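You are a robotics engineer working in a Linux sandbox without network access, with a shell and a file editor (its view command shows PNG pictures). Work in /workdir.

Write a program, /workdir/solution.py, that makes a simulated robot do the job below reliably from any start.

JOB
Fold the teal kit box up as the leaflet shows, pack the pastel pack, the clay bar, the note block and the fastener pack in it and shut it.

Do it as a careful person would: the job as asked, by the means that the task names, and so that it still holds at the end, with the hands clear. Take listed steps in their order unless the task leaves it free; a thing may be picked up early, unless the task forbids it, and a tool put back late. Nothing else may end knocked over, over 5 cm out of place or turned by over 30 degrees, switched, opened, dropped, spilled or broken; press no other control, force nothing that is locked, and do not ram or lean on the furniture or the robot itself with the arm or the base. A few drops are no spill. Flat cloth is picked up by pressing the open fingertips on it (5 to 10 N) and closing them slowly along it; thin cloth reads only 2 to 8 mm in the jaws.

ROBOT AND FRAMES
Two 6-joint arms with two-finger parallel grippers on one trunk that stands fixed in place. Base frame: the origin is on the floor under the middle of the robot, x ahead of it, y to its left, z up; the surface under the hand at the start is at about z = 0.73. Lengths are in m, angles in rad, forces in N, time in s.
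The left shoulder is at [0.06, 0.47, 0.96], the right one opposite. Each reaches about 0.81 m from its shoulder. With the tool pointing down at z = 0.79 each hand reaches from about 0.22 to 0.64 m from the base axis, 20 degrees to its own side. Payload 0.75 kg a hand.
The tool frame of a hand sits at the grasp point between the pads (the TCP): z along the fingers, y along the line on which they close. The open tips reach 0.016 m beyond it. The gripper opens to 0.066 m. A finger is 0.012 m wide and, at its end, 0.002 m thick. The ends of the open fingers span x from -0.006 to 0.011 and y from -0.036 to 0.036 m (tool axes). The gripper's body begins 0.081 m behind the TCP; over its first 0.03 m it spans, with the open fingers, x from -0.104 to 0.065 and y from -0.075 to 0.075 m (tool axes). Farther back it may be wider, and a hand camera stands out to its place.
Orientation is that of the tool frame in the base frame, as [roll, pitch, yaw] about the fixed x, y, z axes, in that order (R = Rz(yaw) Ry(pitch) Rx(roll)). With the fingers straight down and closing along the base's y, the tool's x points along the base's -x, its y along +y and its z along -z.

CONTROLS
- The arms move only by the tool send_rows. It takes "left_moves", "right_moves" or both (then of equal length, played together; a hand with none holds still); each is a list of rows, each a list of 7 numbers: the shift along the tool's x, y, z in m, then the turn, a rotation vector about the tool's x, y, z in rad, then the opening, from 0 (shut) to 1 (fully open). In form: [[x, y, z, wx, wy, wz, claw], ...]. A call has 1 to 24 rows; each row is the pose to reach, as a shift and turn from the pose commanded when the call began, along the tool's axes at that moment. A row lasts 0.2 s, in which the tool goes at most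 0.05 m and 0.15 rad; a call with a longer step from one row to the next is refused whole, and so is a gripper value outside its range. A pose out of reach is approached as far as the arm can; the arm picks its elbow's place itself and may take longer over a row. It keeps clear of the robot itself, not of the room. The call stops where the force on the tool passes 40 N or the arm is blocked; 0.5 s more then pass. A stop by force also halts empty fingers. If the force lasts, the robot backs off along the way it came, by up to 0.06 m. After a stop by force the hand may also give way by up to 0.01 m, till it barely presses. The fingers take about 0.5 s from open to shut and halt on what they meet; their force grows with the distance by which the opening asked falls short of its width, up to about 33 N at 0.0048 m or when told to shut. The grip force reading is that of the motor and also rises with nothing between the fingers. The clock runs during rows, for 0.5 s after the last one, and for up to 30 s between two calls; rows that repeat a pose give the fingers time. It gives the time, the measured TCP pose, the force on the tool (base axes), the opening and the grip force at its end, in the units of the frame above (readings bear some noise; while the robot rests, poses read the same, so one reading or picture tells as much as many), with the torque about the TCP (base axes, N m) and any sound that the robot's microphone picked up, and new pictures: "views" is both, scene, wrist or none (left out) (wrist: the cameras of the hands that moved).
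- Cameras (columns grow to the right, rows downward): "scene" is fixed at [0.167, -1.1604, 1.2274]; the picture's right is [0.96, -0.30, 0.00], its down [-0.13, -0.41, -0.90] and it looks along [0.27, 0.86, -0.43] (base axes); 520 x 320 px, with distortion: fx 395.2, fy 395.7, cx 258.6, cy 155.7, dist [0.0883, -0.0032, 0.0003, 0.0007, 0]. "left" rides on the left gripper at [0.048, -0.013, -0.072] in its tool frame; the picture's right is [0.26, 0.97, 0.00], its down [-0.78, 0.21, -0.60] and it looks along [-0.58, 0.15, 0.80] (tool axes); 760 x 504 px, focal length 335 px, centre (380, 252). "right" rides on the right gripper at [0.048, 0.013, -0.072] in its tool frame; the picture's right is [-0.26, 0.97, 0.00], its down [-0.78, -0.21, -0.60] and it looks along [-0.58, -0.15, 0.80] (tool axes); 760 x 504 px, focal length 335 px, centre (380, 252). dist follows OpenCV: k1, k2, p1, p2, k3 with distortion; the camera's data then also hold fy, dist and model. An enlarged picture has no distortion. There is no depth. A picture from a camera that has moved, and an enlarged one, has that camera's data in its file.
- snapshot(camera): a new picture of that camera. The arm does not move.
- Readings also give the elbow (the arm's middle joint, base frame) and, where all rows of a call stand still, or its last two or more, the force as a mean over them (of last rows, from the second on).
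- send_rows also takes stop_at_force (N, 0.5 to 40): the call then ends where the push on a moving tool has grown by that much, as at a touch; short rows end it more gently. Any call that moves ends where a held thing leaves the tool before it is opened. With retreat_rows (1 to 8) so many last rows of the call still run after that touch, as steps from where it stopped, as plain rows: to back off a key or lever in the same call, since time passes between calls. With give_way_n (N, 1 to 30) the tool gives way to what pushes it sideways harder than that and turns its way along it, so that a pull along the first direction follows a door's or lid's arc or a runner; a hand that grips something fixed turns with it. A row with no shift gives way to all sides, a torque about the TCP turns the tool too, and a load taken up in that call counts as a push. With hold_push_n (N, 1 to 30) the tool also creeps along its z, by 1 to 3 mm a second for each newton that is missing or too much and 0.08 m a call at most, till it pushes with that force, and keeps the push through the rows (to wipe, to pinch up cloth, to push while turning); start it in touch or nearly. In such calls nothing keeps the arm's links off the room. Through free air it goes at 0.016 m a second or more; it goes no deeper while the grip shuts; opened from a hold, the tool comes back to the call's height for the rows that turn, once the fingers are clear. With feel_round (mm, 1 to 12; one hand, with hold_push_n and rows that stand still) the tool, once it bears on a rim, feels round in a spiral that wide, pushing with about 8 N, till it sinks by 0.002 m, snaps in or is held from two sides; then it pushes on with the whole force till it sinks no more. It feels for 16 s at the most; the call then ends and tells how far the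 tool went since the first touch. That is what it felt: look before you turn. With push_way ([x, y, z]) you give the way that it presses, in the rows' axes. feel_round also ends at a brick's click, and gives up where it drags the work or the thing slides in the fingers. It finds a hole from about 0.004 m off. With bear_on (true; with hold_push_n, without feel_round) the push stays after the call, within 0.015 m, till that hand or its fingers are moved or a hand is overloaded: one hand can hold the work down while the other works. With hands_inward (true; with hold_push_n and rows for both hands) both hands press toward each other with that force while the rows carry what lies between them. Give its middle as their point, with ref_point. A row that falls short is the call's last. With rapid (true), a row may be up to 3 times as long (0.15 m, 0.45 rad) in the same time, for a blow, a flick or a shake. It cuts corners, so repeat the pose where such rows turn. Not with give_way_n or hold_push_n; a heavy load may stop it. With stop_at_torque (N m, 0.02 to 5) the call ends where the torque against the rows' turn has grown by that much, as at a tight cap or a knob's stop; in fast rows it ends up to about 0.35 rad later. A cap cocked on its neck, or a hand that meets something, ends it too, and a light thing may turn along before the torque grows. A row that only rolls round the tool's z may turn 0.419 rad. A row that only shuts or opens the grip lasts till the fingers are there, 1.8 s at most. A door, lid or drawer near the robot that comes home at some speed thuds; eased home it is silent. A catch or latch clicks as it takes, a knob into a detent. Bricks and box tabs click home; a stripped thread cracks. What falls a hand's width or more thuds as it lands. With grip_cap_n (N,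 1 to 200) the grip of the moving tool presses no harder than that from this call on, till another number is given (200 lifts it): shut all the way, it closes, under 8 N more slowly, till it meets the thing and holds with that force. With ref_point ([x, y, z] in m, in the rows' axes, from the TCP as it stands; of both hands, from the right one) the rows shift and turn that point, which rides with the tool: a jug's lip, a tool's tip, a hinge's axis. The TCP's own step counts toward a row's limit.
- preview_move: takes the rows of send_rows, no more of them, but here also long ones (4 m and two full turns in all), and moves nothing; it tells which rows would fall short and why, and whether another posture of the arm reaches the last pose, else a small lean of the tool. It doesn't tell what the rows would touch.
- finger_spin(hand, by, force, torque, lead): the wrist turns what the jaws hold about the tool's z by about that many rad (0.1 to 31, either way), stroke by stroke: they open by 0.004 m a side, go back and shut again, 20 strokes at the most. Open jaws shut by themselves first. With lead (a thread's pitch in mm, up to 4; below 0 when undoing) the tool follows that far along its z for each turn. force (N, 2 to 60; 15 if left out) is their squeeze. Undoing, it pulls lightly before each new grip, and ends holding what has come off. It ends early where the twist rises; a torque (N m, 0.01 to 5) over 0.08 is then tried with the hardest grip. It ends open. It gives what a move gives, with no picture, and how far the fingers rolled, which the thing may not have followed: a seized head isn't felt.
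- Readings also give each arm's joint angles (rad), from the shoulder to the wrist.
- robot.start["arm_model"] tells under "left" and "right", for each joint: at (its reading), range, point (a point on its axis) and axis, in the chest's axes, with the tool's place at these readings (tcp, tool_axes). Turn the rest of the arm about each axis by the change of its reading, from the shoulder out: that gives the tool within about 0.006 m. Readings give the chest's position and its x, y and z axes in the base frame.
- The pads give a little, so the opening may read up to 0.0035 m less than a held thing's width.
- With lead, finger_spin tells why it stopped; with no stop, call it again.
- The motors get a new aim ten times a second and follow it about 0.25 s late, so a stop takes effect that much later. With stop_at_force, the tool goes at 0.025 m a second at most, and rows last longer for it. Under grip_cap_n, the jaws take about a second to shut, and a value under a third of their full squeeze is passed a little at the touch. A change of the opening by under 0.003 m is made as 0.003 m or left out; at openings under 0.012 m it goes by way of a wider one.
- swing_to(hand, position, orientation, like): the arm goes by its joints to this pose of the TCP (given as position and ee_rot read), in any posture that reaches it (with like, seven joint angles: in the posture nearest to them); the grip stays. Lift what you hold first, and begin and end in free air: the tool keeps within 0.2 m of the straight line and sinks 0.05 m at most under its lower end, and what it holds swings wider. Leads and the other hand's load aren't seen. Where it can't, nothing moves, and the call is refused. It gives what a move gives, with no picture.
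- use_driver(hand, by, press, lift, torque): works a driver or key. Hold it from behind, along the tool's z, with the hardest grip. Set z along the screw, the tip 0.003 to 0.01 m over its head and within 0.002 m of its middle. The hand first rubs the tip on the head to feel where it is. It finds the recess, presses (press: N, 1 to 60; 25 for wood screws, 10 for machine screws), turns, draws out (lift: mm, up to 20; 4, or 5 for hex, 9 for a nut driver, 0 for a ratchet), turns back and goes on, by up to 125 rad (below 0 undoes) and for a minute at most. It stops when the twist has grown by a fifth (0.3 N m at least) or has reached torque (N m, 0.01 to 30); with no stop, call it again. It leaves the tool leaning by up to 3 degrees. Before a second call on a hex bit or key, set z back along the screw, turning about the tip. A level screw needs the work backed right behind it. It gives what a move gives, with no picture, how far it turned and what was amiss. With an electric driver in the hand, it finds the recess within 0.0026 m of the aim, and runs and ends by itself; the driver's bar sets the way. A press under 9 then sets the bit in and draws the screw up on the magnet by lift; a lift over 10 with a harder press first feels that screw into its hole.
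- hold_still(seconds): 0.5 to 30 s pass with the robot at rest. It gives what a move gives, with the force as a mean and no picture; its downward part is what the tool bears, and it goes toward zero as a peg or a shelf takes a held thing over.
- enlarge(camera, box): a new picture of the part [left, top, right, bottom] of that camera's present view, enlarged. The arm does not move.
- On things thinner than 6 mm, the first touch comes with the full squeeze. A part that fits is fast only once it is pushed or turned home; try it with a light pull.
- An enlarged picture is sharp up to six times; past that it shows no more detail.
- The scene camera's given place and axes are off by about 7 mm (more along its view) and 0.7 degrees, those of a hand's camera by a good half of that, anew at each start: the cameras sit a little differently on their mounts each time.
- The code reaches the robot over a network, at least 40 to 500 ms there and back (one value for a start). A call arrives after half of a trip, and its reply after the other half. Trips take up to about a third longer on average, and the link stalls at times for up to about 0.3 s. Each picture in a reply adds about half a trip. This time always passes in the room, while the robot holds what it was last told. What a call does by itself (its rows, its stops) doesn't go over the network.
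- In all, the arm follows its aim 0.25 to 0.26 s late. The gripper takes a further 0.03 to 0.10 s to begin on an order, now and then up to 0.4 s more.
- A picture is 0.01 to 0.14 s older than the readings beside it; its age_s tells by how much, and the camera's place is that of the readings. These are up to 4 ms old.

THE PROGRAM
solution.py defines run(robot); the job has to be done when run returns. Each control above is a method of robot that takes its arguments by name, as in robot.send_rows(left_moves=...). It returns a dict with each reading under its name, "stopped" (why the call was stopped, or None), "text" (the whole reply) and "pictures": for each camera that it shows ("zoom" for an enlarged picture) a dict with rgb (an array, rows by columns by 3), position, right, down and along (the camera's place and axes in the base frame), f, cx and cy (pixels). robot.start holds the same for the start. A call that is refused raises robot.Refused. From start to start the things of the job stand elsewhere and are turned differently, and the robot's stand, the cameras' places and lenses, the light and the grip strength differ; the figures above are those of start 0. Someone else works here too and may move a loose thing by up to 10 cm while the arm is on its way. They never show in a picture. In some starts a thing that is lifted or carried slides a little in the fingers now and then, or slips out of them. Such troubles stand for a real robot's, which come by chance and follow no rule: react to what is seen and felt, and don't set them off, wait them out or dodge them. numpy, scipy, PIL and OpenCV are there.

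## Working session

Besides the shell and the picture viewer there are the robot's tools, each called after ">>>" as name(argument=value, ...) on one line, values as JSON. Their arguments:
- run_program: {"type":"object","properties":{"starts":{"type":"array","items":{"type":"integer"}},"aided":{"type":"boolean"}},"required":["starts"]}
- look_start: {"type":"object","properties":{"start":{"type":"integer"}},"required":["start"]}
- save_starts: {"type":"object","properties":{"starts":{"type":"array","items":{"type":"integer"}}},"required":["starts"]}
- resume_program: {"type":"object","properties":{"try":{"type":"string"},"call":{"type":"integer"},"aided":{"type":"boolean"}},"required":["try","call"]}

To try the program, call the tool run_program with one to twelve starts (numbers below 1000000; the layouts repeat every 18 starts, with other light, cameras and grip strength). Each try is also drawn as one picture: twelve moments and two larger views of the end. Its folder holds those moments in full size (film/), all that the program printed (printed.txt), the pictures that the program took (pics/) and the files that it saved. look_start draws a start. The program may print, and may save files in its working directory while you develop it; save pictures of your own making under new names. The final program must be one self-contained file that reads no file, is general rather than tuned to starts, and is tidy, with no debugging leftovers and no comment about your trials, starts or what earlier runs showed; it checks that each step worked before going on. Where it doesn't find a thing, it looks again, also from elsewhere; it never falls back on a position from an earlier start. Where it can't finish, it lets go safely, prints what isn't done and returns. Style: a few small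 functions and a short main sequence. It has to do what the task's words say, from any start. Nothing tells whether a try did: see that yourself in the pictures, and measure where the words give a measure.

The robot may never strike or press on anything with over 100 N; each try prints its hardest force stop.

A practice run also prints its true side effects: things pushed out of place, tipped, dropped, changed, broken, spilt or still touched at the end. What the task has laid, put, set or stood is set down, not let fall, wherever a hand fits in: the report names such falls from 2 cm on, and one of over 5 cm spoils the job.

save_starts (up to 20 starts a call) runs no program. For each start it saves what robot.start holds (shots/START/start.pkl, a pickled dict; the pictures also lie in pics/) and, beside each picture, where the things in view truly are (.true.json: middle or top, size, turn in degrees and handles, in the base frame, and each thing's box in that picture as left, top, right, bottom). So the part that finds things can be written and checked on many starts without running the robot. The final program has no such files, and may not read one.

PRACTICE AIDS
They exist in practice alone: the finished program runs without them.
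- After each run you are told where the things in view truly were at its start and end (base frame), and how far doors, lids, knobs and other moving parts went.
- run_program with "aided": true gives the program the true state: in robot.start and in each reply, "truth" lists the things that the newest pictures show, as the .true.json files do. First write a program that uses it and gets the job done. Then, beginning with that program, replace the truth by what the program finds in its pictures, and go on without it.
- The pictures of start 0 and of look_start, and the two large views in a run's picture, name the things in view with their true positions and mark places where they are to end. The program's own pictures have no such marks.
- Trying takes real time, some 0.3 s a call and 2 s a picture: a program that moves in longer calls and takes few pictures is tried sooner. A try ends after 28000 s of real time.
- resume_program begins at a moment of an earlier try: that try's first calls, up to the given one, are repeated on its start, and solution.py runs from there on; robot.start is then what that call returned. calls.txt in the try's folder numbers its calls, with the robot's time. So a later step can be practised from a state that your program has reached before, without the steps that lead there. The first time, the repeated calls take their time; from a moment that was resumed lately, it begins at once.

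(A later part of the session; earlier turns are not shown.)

```bash
cd /workdir && cat src/50_moves.py src/55_fold.py
```

```text
# ---------------------------------------------------------------- handling card

def by_finger(box, point, toward, lean, gap, push=(0, 0, 0), tilt=0):
    """The pose in which the finger on the side `toward` has its tip at the point; the jaws open along that heading."""
    R = Rx(tilt) @ axes(toward, lean, toward + 90 * np.sign(sin(-135 - toward)))
    y = R[:, 1] * np.sign(R[:, 1] @ heading(toward))
    return box.pose(vec(*point) - y * gap / 2, R, gap, push)


def on_panel(box, name, point, fingers, camera, gap):
    """The pose that straddles a panel; the point and the directions of fingers and camera are those on the flat blank."""
    R, t = box.frames()[name]
    z = unit((*fingers, 0))
    y = unit(np.cross(z, (*camera, 0)))
    return Pose(t + R @ vec(*point, 0), R @ np.array([np.cross(y, z), y, z]).T, gap)


def tipped(box, pose, u, angle):
    """The pose after the box has been tipped backward (forward if negative) about its crease at u."""
    R, crease = box.R @ Ry(angle) @ box.R.T, box.origin + box.R @ vec(u, 0, CARD / 2)
    return pose._replace(p=crease + R @ (pose.p - crease), R=R @ pose.R)


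def chord(box, name, point, crease, toward):
    """Length and slope of the line from a crease on the table to a point of the blank."""
    d = box.point(name, *point) - vec(*crease, CARD / 2)
    return np.hypot(d @ heading(toward), d[2]), np.degrees(np.arctan2(d[2], d @ heading(toward)))


def touch(hands, arm, pose):
    """Comes down on the card and bears on it with the pose's push."""
    hands.swing(arm, raised(pose, 110))
    hands.line(arm, raised(pose, 55))
    check_unmoved(hands)
    hands.line(arm, raised(pose, 8))
    hands.line(arm, pose, speed=3)


def hold_down(hands, arm, box, hold, change=(0, 0, 0, 12, 0, 0)):
    """Pins the card to the table with the shut fingers. `hold` is u, v, their axes and the force; reach may change it."""
    touch(hands, arm, arm.first_reached([box.pose((u, v, CARD + 1), axes(*lean), 1.5, (0, 0, -force))
                                         for u, v, *lean, force in np.linspace(hold, np.add(hold, change), 13)]))


def let_go(hands, arm):
    pose = arm.pose
    hands.line(arm, raised(pose, 6), speed=3)
    hands.line(arm, raised(backed(pose, 50), 70))


def pinch(hands, arm, pose, *then, force=FULL_GRIP):
    """Comes down over the card with the jaws as open as in the pose, goes on through `then`, and shuts them on it."""
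    hands.swing(arm, backed(pose, 85))
    hands.line(arm, backed(pose, 40))
    hands.settle(arm)
    check_unmoved(hands)
    hands.line(arm, pose, *then, speed=10)
    hands.stay(arm, 0, 3 if force == FULL_GRIP else 7, grip_cap_n=force)
    if not 0.8 < arm.width < 14:
        raise Failed("the card is not in the jaws")


def hold_front(hands, arm, box):
    """Holds the box by its locked front wall, leaning aside to leave the room over it to the other hand."""
    pinch(hands, arm, box.pose((-63, 40 * arm.side, 31), axes(90 * arm.side, 42 if arm.side > 0 else 20, -90), 26), force=14)
    hands.line(arm, arm.pose._replace(push=vec(0, 0, -8)))


def release(hands, arm, gap):
    hands.play({arm: [(arm.goal, gap, np.zeros(3))] * 2}, grip_cap_n=FULL_GRIP)
    hands.line(arm, backed(arm.pose, 80))


def take_a_set(hands):
    """Waits while a crease that is held bent loses some of its spring."""
    hands.robot.hold_still(seconds=12)


def withdraw(hands):
    """Lets go of whatever the hands hold and takes them clear, whatever they were doing."""
    for arm in (hands.right, hands.left):
        if arm.pose.p[2] < TABLE + 200:
            with suppress(Failed, hands.robot.Refused):
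                hands.play({arm: [(arm.goal, min(OPEN, arm.width + 12), np.zeros(3))] * 3}, grip_cap_n=FULL_GRIP)
            with suppress(Failed, hands.robot.Refused):
                hands.line(arm, backed(arm.pose, 60), raised(backed(arm.pose, 60), 60), speed=10)


class Arc:
    """The arc on which a panel turns up from the table: where its crease is, which way it lies, how far it reaches."""

    def __init__(self, box, crease, toward, reach, moment, tilt=0):
        self.box, self.crease, self.toward, self.reach = box, vec(*crease, CARD / 2), toward, reach
        self.lift, self.tilt = moment / reach, tilt

    def along(self, angle):
        return heading(self.toward) * cos(angle) + (0, 0, sin(angle))

    def pose(self, angle, depth, lean, gap, push=(0, 0, 0), clear=0):
        """The outer finger against the panel's edge, with its tip `depth` beyond it, or `clear` farther out."""
        edge = self.crease + self.reach * self.along(angle) - CARD / 2 * self.along(angle + 90)
        tip = edge - depth * self.along(max(angle, 85 - lean)) + clear * heading(self.toward)
        return by_finger(self.box, tip, self.toward, lean, gap, push, self.tilt)

    def turn_up(self, hands, arm, rest, angle, leans, gap):
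        """Presses a fingertip on the edge and lifts it by friction until the tip is under it and turns it on."""
        first = min(15, self.reach * sin(rest))

        def pose(a, clear=0):
            depth = np.interp(a, (rest + 25, rest + 55), (first, 15 if first > 2 else first))
            press = (3 + 2.3 * self.lift) * np.interp(a, (25, 75), (1 - first / 30, 0 if first > 2 else 1))
            lift = self.lift * np.interp(a, (rest, rest + 14, 60, 90), (0, 1, 1, 1.4))
            push = lift * self.along(a + 90) - max(press, 11 * (a == 0)) * self.along(a)
            lean = np.interp(a, (rest + 20, angle), leans)
            return arm.first_reached([self.pose(a, depth, lean + more, gap, push * (not clear), clear) for more in range(20)])

        start, down = pose(rest, 5 + first / 4), vec(0, 0, -3 * (first < 15))
        hands.swing(arm, backed(start, 70))
        hands.line(arm, backed(start, 7))
        hands.settle(arm)
        hands.line(arm, start._replace(push=down), speed=2)
        hands.line(arm, pose(rest)._replace(push=pose(rest).push + down), speed=1.5)
        angles = np.linspace(rest + np.degrees(8 / self.reach), angle, int((angle - rest) / 11) + 1)
        hands.line(arm, *map(pose, angles), speed=16)
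        REP(hands, self.box, 'turned', 'scene')
        return pose


# ---------------------------------------------------------------- moving the box

# Where the box is worked on: its x, the y that it need not pass, its turn, and the room that it needs to its left.
Station = namedtuple("Station", "x y yaw room")


def free_y(box, room, obstacles):
    """The greatest y at which the box has that much room to its left; a back ear that stands out may brush things."""
    rim = box.folded({("back ear", 1): 0}).place(RIM[:, 0].astype(int), np.c_[RIM[:, 1:3], np.zeros(len(RIM))])
    d = obstacles[:, None] - rim[(rim[:, 2] < box.z + 40) & (rim[:, 1] > box.y + 50)]
    return box.y + d[..., 1][np.abs(d[..., 0]) < 8].min(initial=np.inf) - room


def lies_flat(box):
    return box.fold(("side", -1)) < 70


def slide(hands, box, goal):
    """Slides the box to the goal: under the fingertips while it lies flat, then by its right side, at last by its front."""
    way = [goal.moved(*((goal.x, box.y) if goal.y > box.y else (box.x, goal.y)), goal.yaw), goal]
    if lies_flat(box):
        def press(b, drag=np.zeros(3)):
            return b.pose((50, -10, CARD), axes(0, 0, -90), OPEN)._replace(push=drag + (0, 0, -8))

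        touch(hands, hands.right, press(box))
        for before, after in zip([box] + way, way):
            step = after.origin - before.origin
            drag = 4.5 * step / max(np.linalg.norm(step), 4)
            hands.line(hands.right, press(before, drag), press(after, drag), speed=10)
        hands.stay(hands.right)
        let_go(hands, hands.right)
    else:
        def grip(b, gap=0):
            if box.fold("back") > 8:
                return b.pose((-63, -10, 26), axes(0, 0, -90), gap)
            return on_panel(b, ("side", -1), (0, -104), (0, 1), (-1, 0), gap)

        pinch(hands, hands.right, grip(box, 26))
        hands.line(hands.right, *map(grip, way), speed=12)
        release(hands, hands.right, 22)


def bring(hands, box, station):
    """Moves the box to the station unless it is there or its lid is over. The flat blank is placed roughly, unturned."""
    if box.fold("back") + box.fold("lid") > 110:
        return box
    for more in (0, 0, 4, 8, 12):
        yaw, slack = (box.yaw, 22) if lies_flat(box) else (station.yaw, 9)
        y = min(station.y, free_y(box.moved(station.x + 4, box.y, yaw), station.room, clutter(hands, box)))
        DEBUG("  bring", box.x, box.y, box.yaw, "to", station.x, y)
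        if -5 < box.x - station.x < 5 + slack and -slack - 2 * more < box.y - y < 5 + more and abs(box.yaw - yaw) < 5 + more / 2:
            return box
        goal = box.moved(station.x + 4, y - 1, yaw)
        slide(hands, box, goal)
        box = observe(hands, goal, {})
    raise Failed("the box does not go where there is room to work on it")


# ---------------------------------------------------------------- sides and ears

def fold_side(hands, box, s):
    """Prises the left (s = 1) or the right (s = -1) side off the table or, if it stands off, folds it past square."""
    pusher, holder = (hands.left, hands.right)[::s]
    hold_down(hands, holder, box, (10, 0, -65, 25, 115, 16) if s > 0 else (10, 35, 100, 40, 190, 16))
    arc, rest = Arc(box, (-15, 81.5 * s), 90 * s, 43.1, 200), box.fold(("side", s))
    if rest < 4:
        back = [arc.turn_up(hands, pusher, 0, 42, (9, 9), 56)(38, 16)]
        folds = {("side", s): 18}
    else:
        pose = arc.turn_up(hands, pusher, rest, 147, (14, 37), 36)
        hands.settle(pusher, 2)
        take_a_set(hands)
        REP(hands, box, 'set', 'scene')
        back = [pose(a, 1) for a in (125, 110, 95, 80)] + [pose(70, 8)]
        folds = {("side", s): 88, ("front ear", s): -18, ("back ear", s): -18}
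    hands.line(pusher, *back, raised(back[-1], 70), speed=12)
    let_go(hands, holder)
    return box.folded(folds)


def twist_ear(hands, box, end, s):
    """Twists a front (end = -1) or back (end = 1) ear well past square while the left hand holds the box."""
    def grip(angle, gap=0):
        return on_panel(box.folded({name: angle}), name, (end * 102, s * 106), (0.17 * end, -s), (end * s, 0), gap)

    name = ("front ear" if end < 0 else "back ear", s)
    if end < 0:
        hold_down(hands, hands.left, box, (138, 92, 115, 28, -150, 10))
    else:
        hold_front(hands, hands.left, box)
    angles = max(box.fold(name), -18) + np.arange(0, 36, 3)
    rest = next((angle for angle in angles if hands.right.reaches(grip(angle - 3))), angles[0])
    pinch(hands, hands.right, grip(box.fold(name), 26)._replace(R=grip(rest).R))
    REP(hands, box, 'pinched')
    hands.line(hands.right, *map(grip, np.linspace(rest, 149, 12)))
    REP(hands, box, 'twisted', 'scene')
    take_a_set(hands)
    hands.line(hands.right, *map(grip, np.linspace(149, 90, 6)))
    release(hands, hands.right, 22)
    release(hands, hands.left, 18 * (end > 0))
    return box.folded({name: 88})


def push_ear(hands, box):
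    """Pushes the left back ear well past square with the shut fingers, as two hands have no room to twist it."""
    def against(angle, lean, clear):
        R, inward = axes(108, lean, -90), heading(-angle - 90)
        flank = np.array([(x * (4.9 + 0.3 * d), y * (3 + 0.425 * d), 20 - d) for d in (0, 20) for x in (1, -1) for y in (1, -1)])
        standoff = (flank @ R.T @ inward).max() + CARD / 2 + clear
        tip = vec(63.2, 81.5, 38) + 36 * heading(-angle) - standoff * inward + 20 * R[:, 2]
        return box.pose(tip, R, 1.5, 1.6 * inward * (angle > 0 and not clear))

    def pose(angle, clear=0):
        return hands.left.first_reached([against(angle, lean, clear) for lean in range(26, 37)])

    rest = box.fold(("back ear", 1))
    hold_front(hands, hands.right, box)
    hands.swing(hands.left, raised(pose(rest, 9), 70))
    hands.line(hands.left, pose(rest, 9))
    hands.line(hands.left, *map(pose, np.linspace(rest, 149, 12)), speed=8)
    hands.settle(hands.left, 1.5)
    REP(hands, box, 'pushed', 'scene')
    if hands.left.miss > 8:
        raise Failed("the ear does not give way")
    take_a_set(hands)
    hands.line(hands.left, pose(130, 1), pose(110, 1), pose(90, 1), pose(75, 3), backed(pose(75, 3), 70), speed=12)
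    release(hands, hands.right, 26)
    return box.folded({("back ear", 1): 88})


# ---------------------------------------------------------------- the front wall

def crease_front(hands, box):
    """Pins the front wall and tips the box's body up over it, so that the wall stands off the table afterwards."""
    hold_down(hands, hands.left, box, (-82, -15, 130, 33, 175, 16))
    grip = on_panel(box, ("side", -1), (35, -104), (-0.36, 1), (-1, 0), 24)
    pinch(hands, hands.right, grip)
    arc = [tipped(box, grip._replace(gap=0), -66.5, -a) for a in np.linspace(0, 54, 7)]
    hands.line(hands.right, *arc, speed=12)
    REP(hands, box, 'tipped', 'scene')
    take_a_set(hands)
    hands.line(hands.right, *arc[:3:-1], speed=12)
    let_go(hands, hands.left)
    hands.line(hands.right, *arc[3::-1], speed=12)
    release(hands, hands.right, grip.gap)
    return box.folded({"front": 30})


def on_inner_wall(box, folds, radius, lean, gap, push=(0, 0, 0), clear=0):
    """The far fingertip on the inner wall's outer face, `radius` from its crease; folds: front, top and inner."""
    point = box.folded(dict(zip(("front", "top", "inner"), folds))).point("inner", -116.3 - radius, -42, -CARD / 2 - clear)
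    return by_finger(box, point, 0, -lean, gap, push, 16)


def hold_floor(hands, box):
    """The left hand pins the floor, clear of the left side, of the front wall's panels and of the right hand."""
    hold_down(hands, hands.left, box, (42, 20, 111, 26, 225, 21), change=(-16, -12, -10, 9, 0, -9))


def raise_front(hands, box):
    """Bends the front wall upright and lets it back, so that a fingertip can get behind it."""
    hold_floor(hands, box)
    reach, rest = chord(box, "inner", (-157, 0), (-66.5, 0), 180)
    pose = Arc(box, (-66.5, -42), 180, reach, 260, tilt=16).turn_up(hands, hands.right, rest, 96, (2, 15), OPEN)
    take_a_set(hands)
    back = [pose(85, 1), pose(70, 1), pose(55, 1), pose(48, 6)]
    hands.line(hands.right, *back, raised(back[-1], 50), speed=12)
    let_go(hands, hands.left)
    return box.folded({"front": 52, "top": 4})


def astride(box, top, inner, radius, lean, push=(0, 0, 0)):
    """The far fingertip on the inner wall, with the near finger just behind the upright front wall."""
    far = box.local(on_inner_wall(box, (90, top, inner), radius, 0, 0).p)
    return on_inner_wall(box, (90, top, inner), radius, lean, (far[0] + 68) / cos(lean) + 3, push)


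def roll_over(hands, box):
    """Pushes the front wall upright by the inner wall and rolls that over the ears, all with one fingertip."""
    arm, rest = hands.right, [box.fold(name) for name in ("front", "top", "inner")]
    start = on_inner_wall(box, rest, 33, 14, 2, clear=20)
    hands.swing(arm, raised(start, 50))
    hands.line(arm, start)
    hands.settle(arm)
    hands.line(arm, on_inner_wall(box, rest, 33, 14, 2, clear=6), speed=5)
    hands.insist(arm, on_inner_wall(box, np.maximum((70, 3, 3), rest), 34, 18, 20, (2, 0, 0), 2), speed=6)
    for folds, gap, push in (((89, 10, 10), 50, (3, 0, -1)), ((89, 30, 13), 60, (3, 0, -4)), ((88, 50, 13), 60, (1, 0, -6)),
                             ((86, 68, 13), 60, (0, 0, -7)), ((86, 85, 13), 60, (-1, 0, -7)), ((88, 96, 17), 60, (-2, 0, -7))):
        hands.insist(arm, on_inner_wall(box, np.maximum(folds, rest), 34, 18, gap, push), speed=6)
        REP(hands, box, str(folds), 'right')
    hands.insist(arm, *[astride(box, 96, inner, radius, lean, (0, 0, -9))
                        for inner, radius, lean in ((30, 37, 12), (44, 41, 5), (56, 43, -3))], speed=5)


def roll_again(hands, box):
    """For a wall that is curled over already: the near finger raises it and the far one comes down on it."""
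    Arc(box, (-66.5, -42), 180, 45, 200, tilt=16).turn_up(hands, hands.right, box.fold("front"), 84, (8, 22), OPEN)
    for top, inner, lean, push in ((40, 42, 28, (3, 0, 0)), (57, 60, 22, (3, 0, -3)), (68, 72, 13, (2, 0, -6)), (78, 82, 2, (1, 0, -7))):
        hands.insist(hands.right, astride(box, top, inner, 28, lean, push), speed=5)
        REP(hands, box, 'again', 'right')


def round_front(box, height, gap, force=0):
    """The jaws on both faces of the doubled front wall."""
    return box.pose((-62, -42, height), Rx(16) @ axes(0, 3, -90), gap, (0, 0, -force))


def drive_home(hands, box):
    """The left hand bears on the wall's top while the right one strokes the inner wall down, till the tabs click."""
    left, right, top = hands.left, hands.right, box.pose((-60, 25, 51), axes(90, 35, 90), 1.5)
    hands.swing(left, raised(backed(top, 30), 30))
    hands.line(left, raised(top, 6))
    hands.settle(left)
    for _ in range(3):
        hands.line(left, top._replace(push=vec(0, 0, -14)), speed=3)
        hands.stay(right, 15, 3, grip_cap_n=FULL_GRIP)
        hands.line(right, round_front(box, 20, 15), speed=4)
        hands.stay(right, 0, 7, grip_cap_n=12)
        hands.insist(left, top._replace(push=vec(0, 0, -26)), speed=3)
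        REP(hands, box, f'pressed {hands.clicks}', 'right')
        hands.insist(right, round_front(box, 17, 0, 8), round_front(box, 13, 0, 16), round_front(box, 7, 0, 20), speed=2)
        REP(hands, box, f'stroked {hands.clicks}', 'right')
        hands.line(right, round_front(box, 7, 0), speed=2)
        if hands.clicks:
            break
    hands.stay(right, 30 if hands.clicks else OPEN, 3, grip_cap_n=FULL_GRIP)
    hands.line(left, raised(top, 4), raised(backed(top, 30), 30))
    hands.line(right, backed(right.pose, 80))


def lock_front(hands, box):
    """Brings the inner wall down, squeezes it against the front wall and presses its tabs into the floor's slots."""
    if box.fold("front") > 75 and box.fold("inner") > 70:
        pinch(hands, hands.right, round_front(box, 8, 40))
    else:
        hold_floor(hands, box)
        (roll_over if box.fold("top") + box.fold("inner") < 45 else roll_again)(hands, box)
        hands.insist(hands.right, round_front(box, 7, 0), speed=3)
        hands.stay(hands.right, 0, 4)
        REP(hands, box, 'squeezed', 'right')
        if not 6 < hands.right.width < 16:
            raise Failed("the inner wall has not come down")
        let_go(hands, hands.left)
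    drive_home(hands, box)
    return box.folded(dict(zip(("front", "top", "inner"), (89, 88, 92) if hands.clicks else (52, 40, 68))))


# ---------------------------------------------------------------- back wall, wings and flap

def crease_back(hands, box):
    """Tips the box's body backward by its front wall, so that the back wall and the lid stand off the table afterwards."""
    grip = box.pose((-63, -42, 26), axes(0, 0, -90), 32)
    pinch(hands, hands.right, grip)
    arc = [tipped(box, grip._replace(gap=0, push=vec(0, 0, -2)), 66.5, a) for a in np.linspace(0, 54, 7)]
    hands.line(hands.right, *arc, speed=12)
    REP(hands, box, 'tipped', 'scene')
    take_a_set(hands)
    hands.line(hands.right, *arc[::-1], speed=12)
    release(hands, hands.right, grip.gap)
    return box.folded({"back": 22})


def wing_grip(box, s, back, lid, angle, gap=0):
    """The grip on a wing's far corner. The hand tilts outward as the wing turns, to keep the inner finger off the lid."""
    tilt = np.interp(angle, (40, 135), (0, 40))
    return on_panel(box.folded({"back": back, "lid": lid, ("wing", s): angle}), ("wing", s), (203, 103 * s),
                    (-cos(tilt), -s * sin(tilt)), (0, s), gap)


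def raise_back(hands, box):
    """Folds the back wall up by the right wing, and bends the lid's crease so far that the lid stays up."""
    arm = hands.right
    hold_down(hands, hands.left, box, (-15, 12, 100, 32, 90, 20))
    reach, rest = chord(box, ("wing", -1), (218.7, -95), (66.5, 0), 0)
    Arc(box, (66.5, -95), 0, reach, 200).turn_up(hands, arm, rest, 100, (8, 4), 40)
    hands.line(arm, wing_grip(box, -1, 91, 6, 0, 12), speed=6)
    hands.stay(arm, 0, 4)
    REP(hands, box, 'pinched', 'scene')
    take_a_set(hands)
    hands.line(arm, *[wing_grip(box, -1, back, lid, 0) for back, lid in ((88, 20), (70, 42), (50, 62), (55, 34))], speed=8)
    release(hands, arm, 30)
    let_go(hands, hands.left)
    return box.folded({"back": 47, "lid": 26})


def fold_wing(hands, box, s):
    """Pulls the lid upright by a wing and twists the wing well past square."""
    def grip(angle, gap=0):
        f = np.interp(angle, (30, 110), (0, 1))
        return wing_grip(box, s, 58 - 6 * f, 36 - 10 * f, angle, gap)

    arm, rest = hands.right, box.fold(("wing", s))
    hold_front(hands, hands.left, box)
    corner = wing_grip(box, s, box.fold("back"), box.fold("lid"), rest).p
    pinch(hands, arm, Pose(corner, Rx(12 * (s > 0)) @ grip(rest).R, 40), grip(rest, 10))
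    REP(hands, box, 'pinched', 'scene')
    hands.line(arm, *map(grip, np.linspace(rest, 167, 13)))
    REP(hands, box, 'twisted', 'scene')
    take_a_set(hands)
    hands.line(arm, *map(grip, np.linspace(167, 100, 6)))
    release(hands, arm, 20)
    release(hands, hands.left, 18)
    return box.folded({("wing", s): 92})


def fold_flap(hands, box):
    """Twists the flap past square while the lid goes back, out of the way of the goods."""
    def grip(back, lid, flap, gap=0):
        return on_panel(box.folded({"back": back, "lid": lid, "flap": flap}), "flap", (247, -10), (-1, 0), (0, -1), gap)

    arm, rest = hands.right, box.fold("flap")
    hold_front(hands, hands.left, box)
    upright = grip(58, 36, rest, 10)
    pinch(hands, arm, Pose(grip(box.fold("back"), box.fold("lid"), rest).p, upright.R, 44), upright)
    REP(hands, box, 'pinched', 'scene')
    hands.line(arm, *[grip(58 - 50 * f, 36 - 36 * f, rest + f * (130 - rest)) for f in np.linspace(0, 1, 13)])
    REP(hands, box, 'twisted', 'scene')
    hands.line(arm, grip(8, 0, 118), grip(8, 0, 105))
    release(hands, arm, 24)
    release(hands, hands.left, 18)
    return box.folded({"back": 11, "lid": 20, "flap": 66})


# ---------------------------------------------------------------- shutting

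def on_lid(box, back, lid, along, lean, gap=OPEN, push=(0, 0, 0)):
    """The far fingertip on the lid's outer face, `along` from its hinge."""
    point = box.folded({"back": back, "lid": lid}).point("lid", 109.6 + along, -15, -CARD / 2)
    return by_finger(box, point, 0, lean, gap, push, 10)


def on_flap(box, lid, flap, lean, gap, push):
    """The near fingertip on the flap's outer face."""
    point = box.folded({"back": 89, "lid": lid, "flap": flap}).point("flap", 252.3, -15, -CARD / 2)
    return by_finger(box, point, 180, -lean, gap, push, 10)


def lower_lid(hands, box):
    """Brings the lid over until the flap hangs above the front wall, and keeps it there under one fingertip."""
    arm = hands.right
    reach, rest = chord(box, "lid", (232.3, 0), (66.5, 0), 0)
    if rest < 95:
        hold_front(hands, hands.left, box)
        Arc(box, (66.5, -15), 0, reach - 2, 200, tilt=20).turn_up(hands, arm, rest, max(85, rest + 22), (2, 2), OPEN)
        way = [on_lid(box, 75, 32, 104, 5), on_lid(box, 85, 40, 108, 5, push=(-1, 0, -1)),
               on_lid(box, 90, 49, 106, 5, push=(-1, 0, -1))]
        hands.line(arm, *way, speed=8)
        REP(hands, box, 'half', 'scene')
        if arm.miss > 6:
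            hands.line(arm, *way[1::-1], on_lid(box, 45, 20, 104, 5), speed=8)
            raise Failed("a wing does not go in between the sides")
        release(hands, hands.left, 14)
    else:
        touch(hands, arm, on_lid(box, box.fold("back"), box.fold("lid"), 104, 5))
    hands.line(arm, on_lid(box, 89, 58, 106, 3, push=(0, 0, -1)), speed=5)


def tuck_flap(hands, box):
    """Tucks the flap in behind the front wall, with the left hand as a stop behind the box."""
    stop = box.pose((82, 25, 33), axes(90, 40, -90), 1.5)
    over = shifted(raised(backed(stop, 50), 50), box.R @ vec(15, 0, 0))
    hands.line(hands.left, raised(hands.left.pose, 30))
    hands.swing(hands.left, over)
    hands.line(hands.left, shifted(stop, box.R @ vec(8, 0, 0)))
    hands.settle(hands.left)
    hands.line(hands.left, stop, speed=3)
    REP(hands, box, 'stop', 'scene')
    poses = [on_flap(box, lid, flap, lean, gap, (force, 0, -1)) for lid, flap, lean, gap, force in
             ((58, 66, 0, 34, 0), (63, 88, -5, 40, 1), (69, 108, -9, 44, 3), (75, 110, -10, 48, 3), (79, 105, -10, 52, 2))]
    poses += [on_lid(box, 90, lid, 72, lean, gap, (0, 0, -4)) for lid, lean, gap in ((80, -3, 62), (84, 4, OPEN), (87, 8, OPEN))]
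    for pose in poses:
        hands.play({hands.left: [(hands.left.goal, 1.5, pose.push * (-1, -1, 0))],
                    hands.right: hands.straight(hands.right, [pose], 5)})
        REP(hands, box, 'tuck', 'scene')
    hands.line(hands.left, shifted(stop, box.R @ vec(12, 0, 0)), over)


def shut(hands, box):
    """Shuts the lid and presses it level; a lid that is nearly shut is only pressed, and a little lower."""
    if box.fold("back") + box.fold("lid") < 168:
        lower_lid(hands, box)
        tuck_flap(hands, box)
        hands.line(hands.right, on_lid(box, 90, 90, 72, 8, push=(0, 0, -4)), speed=2)
    else:
        touch(hands, hands.right, on_lid(box, 90, 92, 100, 12, push=(0, 0, -4)))
    REP(hands, box, 'level', 'scene')
    take_a_set(hands)
    let_go(hands, hands.right)
    return box.folded({"back": 87, "lid": 93, "flap": 86})
```

```bash
cd /workdir && cat src/60_pack.py src/70_main.py src/47_goods.py; cat build.sh dev/full.py dev/debug.py dev/ed.py
```

```text
# ---------------------------------------------------------------- packing

GRIP_HEIGHT, GRIP_FORCE, CARRY_HEIGHT = 7, 5, 62

# The hand that takes a good, its axes in the good's frame, and whether that frame is turned end for end.
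Grasp = namedtuple("Grasp", "arm R flip")


def slot_of(box, good):
    x, y, z = box.origin + box.R @ vec(*good.slot, CARD)
    return Place(x, y, box.yaw, z)


def holding(grasp, good, place, gap, height=0):
    return place.pose((0, good.grip, GRIP_HEIGHT + height), grasp.R, gap)


def aligned(place, slot, flip):
    """The good's place, with the turn taken that is nearest to the slot's, or the other one."""
    off = (place.yaw - slot.yaw + 90) % 180 - 90
    return Place(place.x, place.y, slot.yaw + off - 180 * flip * np.sign(off), place.z)


def can_carry(grasp, good, place, slot):
    """Whether the hand gets all the way from the place to the slot, and a little beyond both."""
    place = aligned(place, slot, grasp.flip)
    way = np.linspace((place.x, place.y, place.yaw, place.z), (slot.x, slot.y, slot.yaw, slot.z), 25)
    way = np.vstack([way, way[[0, -1]] - (0, 8 * grasp.arm.side, 0, 0)])
    return all(grasp.arm.reaches(holding(grasp, good, Place(*at), 0, height)) for at in way for height in (0, CARRY_HEIGHT))


def choose_grasp(hands, good, place, slot):
    """The grasp with the least lean that brings the good to its slot; the left hand is preferred."""
    leans = sorted([(lean, hands.left) for lean in range(16, 46, 2)] + [(lean, hands.right) for lean in range(12, 30, 2)],
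                   key=lambda option: option[0] - 6 * option[1].side)
    for flip in (0, 1):
        for lean, arm in leans:
            for camera in (-90, 90):
                grasp = Grasp(arm, axes(90 * arm.side, lean, camera * arm.side), flip)
                if can_carry(grasp, good, place, slot):
                    return grasp
    raise Failed(f"the {good.name} is out of reach")


def look_closely(hands, box, good, grasp, place):
    """Makes sure from just above it that the good is still there; gives its place."""
    over = holding(grasp, good, place, OPEN, 60)
    hands.swing(grasp.arm, raised(over, 50))
    for aside in (0, -55, 55):
        hands.line(grasp.arm, shifted(over, place.R @ vec(aside, 0, abs(aside) / 2)))
        hands.settle(grasp.arm)
        seen = spot(View(hands, grasp.arm), good, box)
        if seen and np.linalg.norm(seen.origin - place.origin) < 15:
            return aligned(seen, place, 0)
    raise Failed(f"the {good.name} has been moved")


def pick(hands, box, good, grasp, place):
    """Takes the good gently; in the box there is less room for the jaws."""
    arm, gap = grasp.arm, min(OPEN, good.size[0] + (8 if (np.abs(box.local(place.origin)) < 80).all() else 20))
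    hands.line(arm, *[holding(grasp, good, place, gap, height) for height in (50, 22, 0)], speed=10)
    hands.settle(arm, 2)
    hands.stay(arm, 0, 8, grip_cap_n=GRIP_FORCE)
    REP(hands, box, 'gripped')
    if not holds(arm, good):
        raise Failed(f"the {good.name} is not in the jaws")


def holds(arm, good):
    return abs(arm.width + 1 - good.size[0]) < 6


def carry(hands, box, arm, grip):
    """Brings the good over the pose, just high enough to clear the box's walls."""
    hands.line(arm, *[raised(pose, box.z + CARRY_HEIGHT - pose.p[2]) for pose in (arm.pose, grip)], speed=13)
    hands.settle(arm)


def set_down(hands, arm, grip):
    hands.line(arm, raised(grip, 25), speed=10)
    hands.line(arm, raised(grip, -1), speed=4)
    hands.stay(arm, arm.width + 5, 4, grip_cap_n=FULL_GRIP)
    hands.line(arm, raised(arm.pose, 20), speed=5)
    hands.line(arm, raised(arm.pose, 70))


def put(hands, box, good, grasp):
    """Carries the good to its slot, allows for how it sits in the jaws, and sets it down."""
    arm, slot = grasp.arm, slot_of(box, good)
    grip = holding(grasp, good, slot, 0)
    carry(hands, box, arm, grip)
    REP(hands, box, 'carried')
    if not holds(arm, good):
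        raise Failed(f"the {good.name} has slipped out")
    check_unmoved(hands)
    tip = arm.tip(arm.q)[0]
    if held := spot(View(hands, arm), good, box, tip[2] - GRIP_HEIGHT):
        off = slot.local(held.origin + arm.pose.p - tip)[1]
        grip = arm.first_reached([shifted(grip, box.R @ vec(0, -f * np.clip(off, -15, 15), 0)) for f in (1, 0.75, 0.5, 0)])
    set_down(hands, arm, grip)


def pack(hands, box, good):
    """Brings a good into its slot, or else back to where it lay."""
    slot, place = slot_of(box, good), find_good(hands, good, box, (380, box.y + 200))
    grasp = choose_grasp(hands, good, place, slot)
    park(hands, hands.right if grasp.arm is hands.left else hands.left)
    place = look_closely(hands, box, good, grasp, aligned(place, slot, grasp.flip))
    pick(hands, box, good, grasp, place)
    try:
        put(hands, box, good, grasp)
    except Failed:
        if grasp.arm.gap == 0 and holds(grasp.arm, good):
            carry(hands, box, grasp.arm, holding(grasp, good, place, 0))
            set_down(hands, grasp.arm, holding(grasp, good, place, 0))
        raise
    return box


def is_packed(hands, box, good):
    """Whether the good lies in its slot, clear of where the lid's wings and flap come down."""
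    place = find_good(hands, good, box, box.origin)
    corners = box.local(place.origin + vec((1, 1, 0), (1, -1, 0), (-1, 1, 0), (-1, -1, 0)) * good.size / 2 @ place.R.T)
    DEBUG("  lies", good.name, slot_of(box, good).local(place.origin), corners.min(0), corners.max(0))
    return (np.linalg.norm(place.origin - slot_of(box, good).origin) < 16
            and np.abs(corners[:, 1]).max() < 76 and corners[:, 0].min() > -50)


# ---------------------------------------------------------------- the job

# What is to be done, where and how; the creases that it may turn (name: range); and how to tell that it is done.
Step = namedtuple("Step", "words station action loose is_done")
SIDES = {1: Station(310, -125, 0, 17), -1: Station(310, -125, 0, 6)}
EARS, FRONT, BACK = Station(375, -102, 0, 7), Station(375, -104, 4.5, 6), Station(329, -100, 0, 9)
HANDED = {1: "left", -1: "right"}
LID = {"back": (0, 90), "lid": (-12, 96)}


def folded_to(*least):
    return lambda hands, box: all(box.fold(name) > angle for name, angle in least)


def ear_step(name, station, action):
    return Step(f"turn in the {HANDED[name[1]]} {name[0]}", station, action, {name: (-42, 96)}, folded_to((name, 76)))


STEPS = [
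    *[Step(f"fold up the {HANDED[s]} side", SIDES[s], partial(fold_side, s=s),
           {("side", s): (0, 100), ("front ear", s): (-42, 0), ("back ear", s): (-42, 0)}, folded_to((("side", s), 76)))
      for s in (-1, 1)],
    *[ear_step(("front ear", s), EARS, partial(twist_ear, end=-1, s=s)) for s in (1, -1)],
    Step("crease the front wall", EARS, crease_front, {"front": (0, 90)}, folded_to(("front", 15))),
    Step("raise the front wall", FRONT, raise_front, {"front": (0, 90)}, folded_to(("front", 40))),
    Step("lock the front wall", FRONT, lock_front, {"front": (0, 90), "top": (0, 96), "inner": (0, 102)},
         lambda hands, box: hands.clicks > 0 and box.fold("front") > 80),
    ear_step(("back ear", 1), BACK, push_ear),
    ear_step(("back ear", -1), BACK, partial(twist_ear, end=1, s=-1)),
    Step("crease the back wall", BACK, crease_back, {"back": (0, 60), "lid": (-10, 20)}, folded_to(("back", 10))),
    Step("raise the back wall", BACK, raise_back, LID, folded_to(("back", 35), ("lid", 10))),
    *[Step(f"fold the {HANDED[s]} wing", BACK, partial(fold_wing, s=s), {**LID, ("wing", s): (0, 110)},
           folded_to((("wing", s), 82))) for s in (-1, 1)],
    Step("fold the flap", BACK, fold_flap, {**LID, "flap": (0, 100)}, folded_to(("flap", 50))),
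    *[Step(f"pack the {good.name}", BACK, partial(pack, good=good), {}, partial(is_packed, good=good)) for good in GOODS],
    Step("shut the lid", BACK, shut, LID, lambda hands, box: box.fold("back") + box.fold("lid") > 178),
]


def carry_out(hands, box, step):
    """Works at a step, and looks, until it is done; gives the box as it is then."""
    reason = "it does not stay so"
    for _ in range(5):
        try:
            box = bring(hands, box, step.station)
            park(hands, hands.right)
            box = step.action(hands, box)
        except (Failed, hands.robot.Refused) as error:
            reason = str(error)
            DEBUG("  FAILED", step.words, reason[:150])
            withdraw(hands)
        box = observe(hands, box, step.loose)
        REP(hands, box, step.words)
        if step.is_done(hands, box):
            return box
    raise Failed(reason)


def begin(hands):
    """Finds the blank and calibrates on it; a blank that was moved meanwhile calls for another go."""
    hands.realign()
    for tries_left in (2, 1, 0):
        try:
            return observe(hands, survey(hands), {})
        except Failed:
            if not tries_left:
                raise


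def run(robot):
    hands, todo = Hands(robot), list(STEPS)
    try:
        box = begin(hands)
        while todo:
            box = carry_out(hands, box, todo[0])
            todo.pop(0)
    except (Failed, robot.Refused) as error:
        withdraw(hands)
        print(f"Stopped: {error}. Not done: {'; '.join(step.words for step in todo)}.")


# ---------------------------------------------------------------- seeing the goods

# Size (width, length, height), colour (hues and least saturation), place in the box and where along it it is gripped.
Good = namedtuple("Good", "name size colour slot grip")
GOODS = (Good("note block", (38, 46, 17), (305, 372, 0.17), (24, -44), 10),
         Good("pastel pack", (46, 78, 17), (42, 68, 0.45), (29, 28), -22),
         Good("fastener pack", (32, 50, 18), (205, 240, 0.28), (-20, -41), 10),
         Good("clay bar", (30, 70, 18), (95, 142, 0.3), (-20, 30), -16))
WOOD, BOARD = (22, 42, 0.27), 9.0


def coloured(view, colour, shade=0):
    """Mask of a colour, without what is darker than `shade` times its bright parts."""
    low, high, least = colour
    hue, saturation, value = cv2.split(cv2.cvtColor((view.rgb / view.arm.white).astype(np.float32), cv2.COLOR_RGB2HSV))
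    mask = ((hue - low) % 360 < high - low) & (saturation > least) & (value > 35)
    return (mask & (value > shade * np.percentile(np.append(value[mask], 0), 90))).astype(np.uint8)


def clutter(hands, box):
    """Points of the board and the goods that lie to the left of the box."""
    park(hands, hands.left)
    view, points = View(hands, hands.left), []
    for colour, height in [(WOOD, BOARD)] + [(good.colour, BOARD + good.size[2]) for good in GOODS]:
        mask = cv2.morphologyEx(coloured(view, colour, 0.45), cv2.MORPH_OPEN, np.ones((7, 7)))
        points.append(onto_level(view.camera(), np.argwhere(mask)[::3, ::-1] + 0.5, box.z + height))
    points = np.vstack(points)
    return points[(box.local(points)[:, 1] > 84) & (np.abs(points[:, 0] - 390) < 160)]


def patches(view, good):
    """Outlines of the patches of the good's colour: first as they are, then with the glare that they touch."""
    colour, bright = coloured(view, good.colour, 0.35), view.rgb.max(2)
    glare = (bright > 170) & ((view.rgb / view.arm.white).min(2) > 0.6 * bright)
    for mask in (colour, colour | glare):
        mask = cv2.morphologyEx(cv2.morphologyEx(mask, cv2.MORPH_OPEN, np.ones((5, 5))), cv2.MORPH_CLOSE, np.ones((9, 9)))
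        for contour in cv2.findContours(mask, cv2.RETR_LIST, cv2.CHAIN_APPROX_NONE)[0]:
            hull = cv2.convexHull(contour)
            inside = cv2.fillConvexPoly(np.zeros_like(mask), hull, 1)
            if inside.sum() > 400 and colour[inside > 0].mean() > 0.15:
                yield hull, inside


def spot(view, good, box, base=None):
    """Where the good lies in this view, or None. Unless `base` is given, what is round it tells what it lies on."""
    for hull, inside in patches(view, good):
        ring = cv2.dilate(inside, np.ones((21, 21))) > cv2.dilate(inside, np.ones((9, 9)))
        z = base or box.z + (BOARD if coloured(view, WOOD)[ring].mean() > 0.25
                             else CARD * (card_and_ground(view.rgb)[0][ring].mean() > 0.3))
        points = onto_level(view.camera(), hull[:, 0] + 0.5, z + good.size[2] - 2)
        (x, y), sides, yaw = cv2.minAreaRect(points[:, :2].astype(np.float32))
        excess = np.sort(sides) - good.size[:2]
        DEBUG_SPOT(view, good, hull, x, y, yaw, z, excess)
        if (excess > -5).all() and (excess < 10).all():
            return Place(x, y, yaw + 90 * (sides[0] > sides[1]), z)
    return None


def find_good(hands, good, box, near):
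    """Looks for the good near that point and then round about, from several sides because of glare."""
    for x, y in (near[:2], (380, box.y + 270), (380, box.y + 140), (box.x, box.y), (300, 260), (460, 200),
                 (box.x + 120, box.y + 60), (box.x, box.y - 120)):
        arm, other = (hands.left, hands.right)[::1 if y > box.y + 55 else -1]
        park(hands, other)
        for toward, lean in ((90, 22), (90, 40), (160, 25)):
            pose = looking_at(vec(x, y, box.z), axes(toward * arm.side, lean, -90 * arm.side), 330)
            place = arm.reaches(pose) and spot(view_at(hands, arm, pose), good, box)
            if place:
                return place
    raise Failed(f"the {good.name} is not found")
#!/bin/bash
# usage: build.sh experiment.py [checkpoint.pkl|-] [UPTO]
cd /workdir; cat src/*.py dev/debug.py > solution.py
if [ -n "$2" -a "$2" != "-" ]; then echo "CK='$(base64 -w0 $2)'" >> solution.py; fi
if [ -n "$3" ]; then echo "UPTO=$3" >> solution.py; fi
cat $1 >> solution.py; python3 -m py_compile solution.py
def run(robot):
    t0=time.time(); k=0
    if 'CK' in globals(): hands,st=restore(robot); box,k=st['box'],st['k']; ECHO[0]=True
    else: hands=Hands(Spy(robot))
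    try:
        if 'CK' not in globals(): box=begin(hands); rep(hands,box,'begin'); checkpoint('0',hands,box=box,k=0)
        while k<globals().get('UPTO',len(STEPS)):
            DEBUG('==',k,STEPS[k].words); box=carry_out(hands,box,STEPS[k]); k+=1; checkpoint(str(k),hands,box=box,k=k)
        zoom(hands,box,(0,0,30),110)
    except (Failed,robot.Refused) as error:
        withdraw(hands); DEBUG('STOPPED',k,error); print('STOPPED',k,STEPS[k].words,str(error)[:100])
    print('steps',k,'failed tries',open('log.txt').read().count('FAILED'),'real s',round(time.time()-t0))


# ---- development only
import pickle, base64, time, re, zlib
np.set_printoptions(precision=1,suppress=True,linewidth=200)
ECHO=[False]; TRUTH=[None]; OFFLINE=False
def DEBUG(*a):
    s=' '.join(str(round(float(x),1) if isinstance(x,(float,np.floating)) else x) for x in a)
    if ECHO[0]: print(s)
    if not OFFLINE: open('log.txt','a').write(s+'\n')
class Spy:
    def __init__(s,robot,n=0):
        s._r=robot; s.start=robot.start; s.Refused=robot.Refused; s.n=n; s.truth={}; s.last=robot.start; s._note(robot.start); TRUTH[0]=s
    def _note(s,r):
        for t in r.get('truth') or []: s.truth[t['name'].replace('teal kit box ','')]=dict(t,n=s.n)
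        for l in r['text'].split('\n'):
            if not re.match(r'(clock|left_|right_|chest|left joints|right joints|stops so far|every row|taken)',l) and l.strip() and 'times; it has' not in l: DEBUG('   !',s.n,re.sub('approached as far as the arm can|the arm would ','',l)[:130])
    def __getattr__(s,k):
        def f(**kw):
            r=getattr(s._r,k)(**kw); s.n+=1; s._note(r)
            if 'clock' in r: s.last=r
            return r
        return f
def short(n): return ''.join(w[0] for w in n.split()).upper() if n not in('lid','lid flap','front wall','back wall','wall top','inner wall') else n.split()[-1] if n in('lid flap','wall top') else n.split()[0]
SEEN={}; LOUD=[True]
def rep(H,box,tag,cam=None):
    S=H.robot
    if cam and LOUD[0]: S.snapshot(camera=cam)
    t=S.truth.get('teal kit box'); o=f"[{S.n}] {tag}: "
    o+=' '.join(f"{short(k)}={v['now']:.0f}"+('?' if v['n']<S.n-4 else '') for k,v in sorted(S.truth.items()) if 'now' in v and abs(v["now"]-SEEN.get(k,0))>1.5)
    SEEN.update({k:v["now"] for k,v in S.truth.items() if "now" in v and abs(v["now"]-SEEN.get(k,0))>1.5})
    if t: o+=' box(%.0f %.0f %.0f y%.0f t%.0f)'%(*(np.array(t['centre'])*1000-box.origin),t['yaw']+90-box.yaw,t['tilt'])
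    for a in (H.left,H.right):
        p=a.tip(a.q)[0]; e=box.R.T@(p-a.tip(a.goal)[0]); p=box.local(p)
        if p[2]<140: o+=' |%s %.0f %.0f %.0f e %.0f %.0f %.0f F %.0f %.0f %.0f w%.1f g%.0f'%(a.name[0],*p,*e,*(box.R.T@a.force),a.width,getattr(a,'grip',0))
    DEBUG(o)
def REP(H,box,tag,cam=None): rep(H,box,tag,cam)
def checkpoint(name,H,**st):
    r=H.robot
    open(f'ck_{name}.pkl','wb').write(zlib.compress(pickle.dumps((r.n,H.left.__dict__,H.right.__dict__,H.bare_table,{k:(v.__dict__ if isinstance(v,Box) else v) for k,v in st.items()}))))
    DEBUG('checkpoint',name,'at call',r.n)
def restore(robot):
    n,l,r,bare,st=pickle.loads(zlib.decompress(base64.b64decode(CK))); H=Hands(Spy(robot,n)); H.left.__dict__.update(l); H.right.__dict__.update(r); H.bare_table=bare
    b=Box(0,0,0); b.__dict__.update(st['box']); st['box']=b
    return H,st
def zoom(H,box,p=(0,0,20),half=110):
    if not hasattr(H,'_sc'): H._sc=H.robot.snapshot(camera='scene')['pictures']['scene']
    c=H._sc
    q=((box.origin+box.R@vec(*p))/1000-c['position'])@np.array([c['right'],c['down'],c['along']]).T
    x,y=q[:2]/q[2]*c['f']+(c['cx'],c['cy']); w=half/1000/q[2]*c['f']
    H.robot.enlarge(camera='scene',box=[int(max(0,x-w*1.6)),int(max(0,y-w)),int(min(520,x+w*1.6)),int(min(320,y+w))])
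FITS=[0,0]
def overlay(v,box):
    im=np.ascontiguousarray(v.rgb.astype(np.uint8)); cam=v.camera()
    for c in box.solids():
        if ((c-cam.t)@cam.R[:,2]).min()>5: cv2.polylines(im,[np.round((project(cam,(c[len(c)//2:]+c[:len(c)//2])/2)-.5)*8).astype(np.int32)],True,(255,60,60),1,cv2.LINE_AA,shift=3)
    return im
def pname(k): return k if isinstance(k,str) else short(('left ' if k[1]>0 else 'right ')+k[0].replace('wing','lid wing'))
def DEBUG_FIT(views,box,loose,found,r):
    FITS[0]+=1; n=FITS[0]
    DEBUG(f'  fit{n}: {found.x:.1f} {found.y:.1f} {found.yaw:.1f}',' '.join(f'{pname(k)}={a:.0f}' for k,a in found.folds.items() if k in loose or abs(a-box.fold(k))>2),f'n={(np.abs(r)<1).sum()}/{len(r)}')
    if OFFLINE: return
    cv2.imwrite(f'fit{n:02d}.jpg',np.hstack([overlay(v,found) for v in views])[...,::-1])
    pickle.dump(([(cv2.imencode('.jpg',v.rgb.round().astype(np.uint8),[1,97,cv2.IMWRITE_JPEG_SAMPLING_FACTOR,cv2.IMWRITE_JPEG_SAMPLING_FACTOR_444])[1],tuple(v.camera())) for v in views],box.__dict__,loose),open(f'fit{n:02d}.pkl','wb')); pickle.dump((TRUTH[0].truth,TRUTH[0].n),open(f'fit{n:02d}.truth','wb'))
def DEBUG_MOVED(n):
    if n>1: DEBUG('  appeared',n)
def DEBUG_SPOT(view,good,hull,x,y,yaw,z,excess):
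    FITS[1]+=1; DEBUG(f'  spot{FITS[1]}',view.arm.name,good.name,x,y,yaw,z,excess)
    if not OFFLINE: cv2.imwrite(f'spot{FITS[1]:02d}.jpg',cv2.polylines(view.rgb.astype(np.uint8),[hull],True,(255,0,0))[...,::-1])
def DEBUG_LOG(H,r): pass
def restore_at(robot):
    H,st=restore(robot)
    for a in (H.left,H.right): a.read(robot.start); a.gap=a.width; a.adopt_reading()
    H.bare_table=None; H.realign(); return H,st
def sub(f,a,b,n=1):
    f='/workdir/src/'+f; s=open(f).read(); assert s.count(a)==n,(f,a,s.count(a)); open(f,'w').write(s.replace(a,b))
def between(f,a,b,new):
    f='/workdir/src/'+f; s=open(f).read(); i=s.index(a); j=s.index(b,i) if b else len(s); open(f,'w').write(s[:i]+new+s[j:])
```

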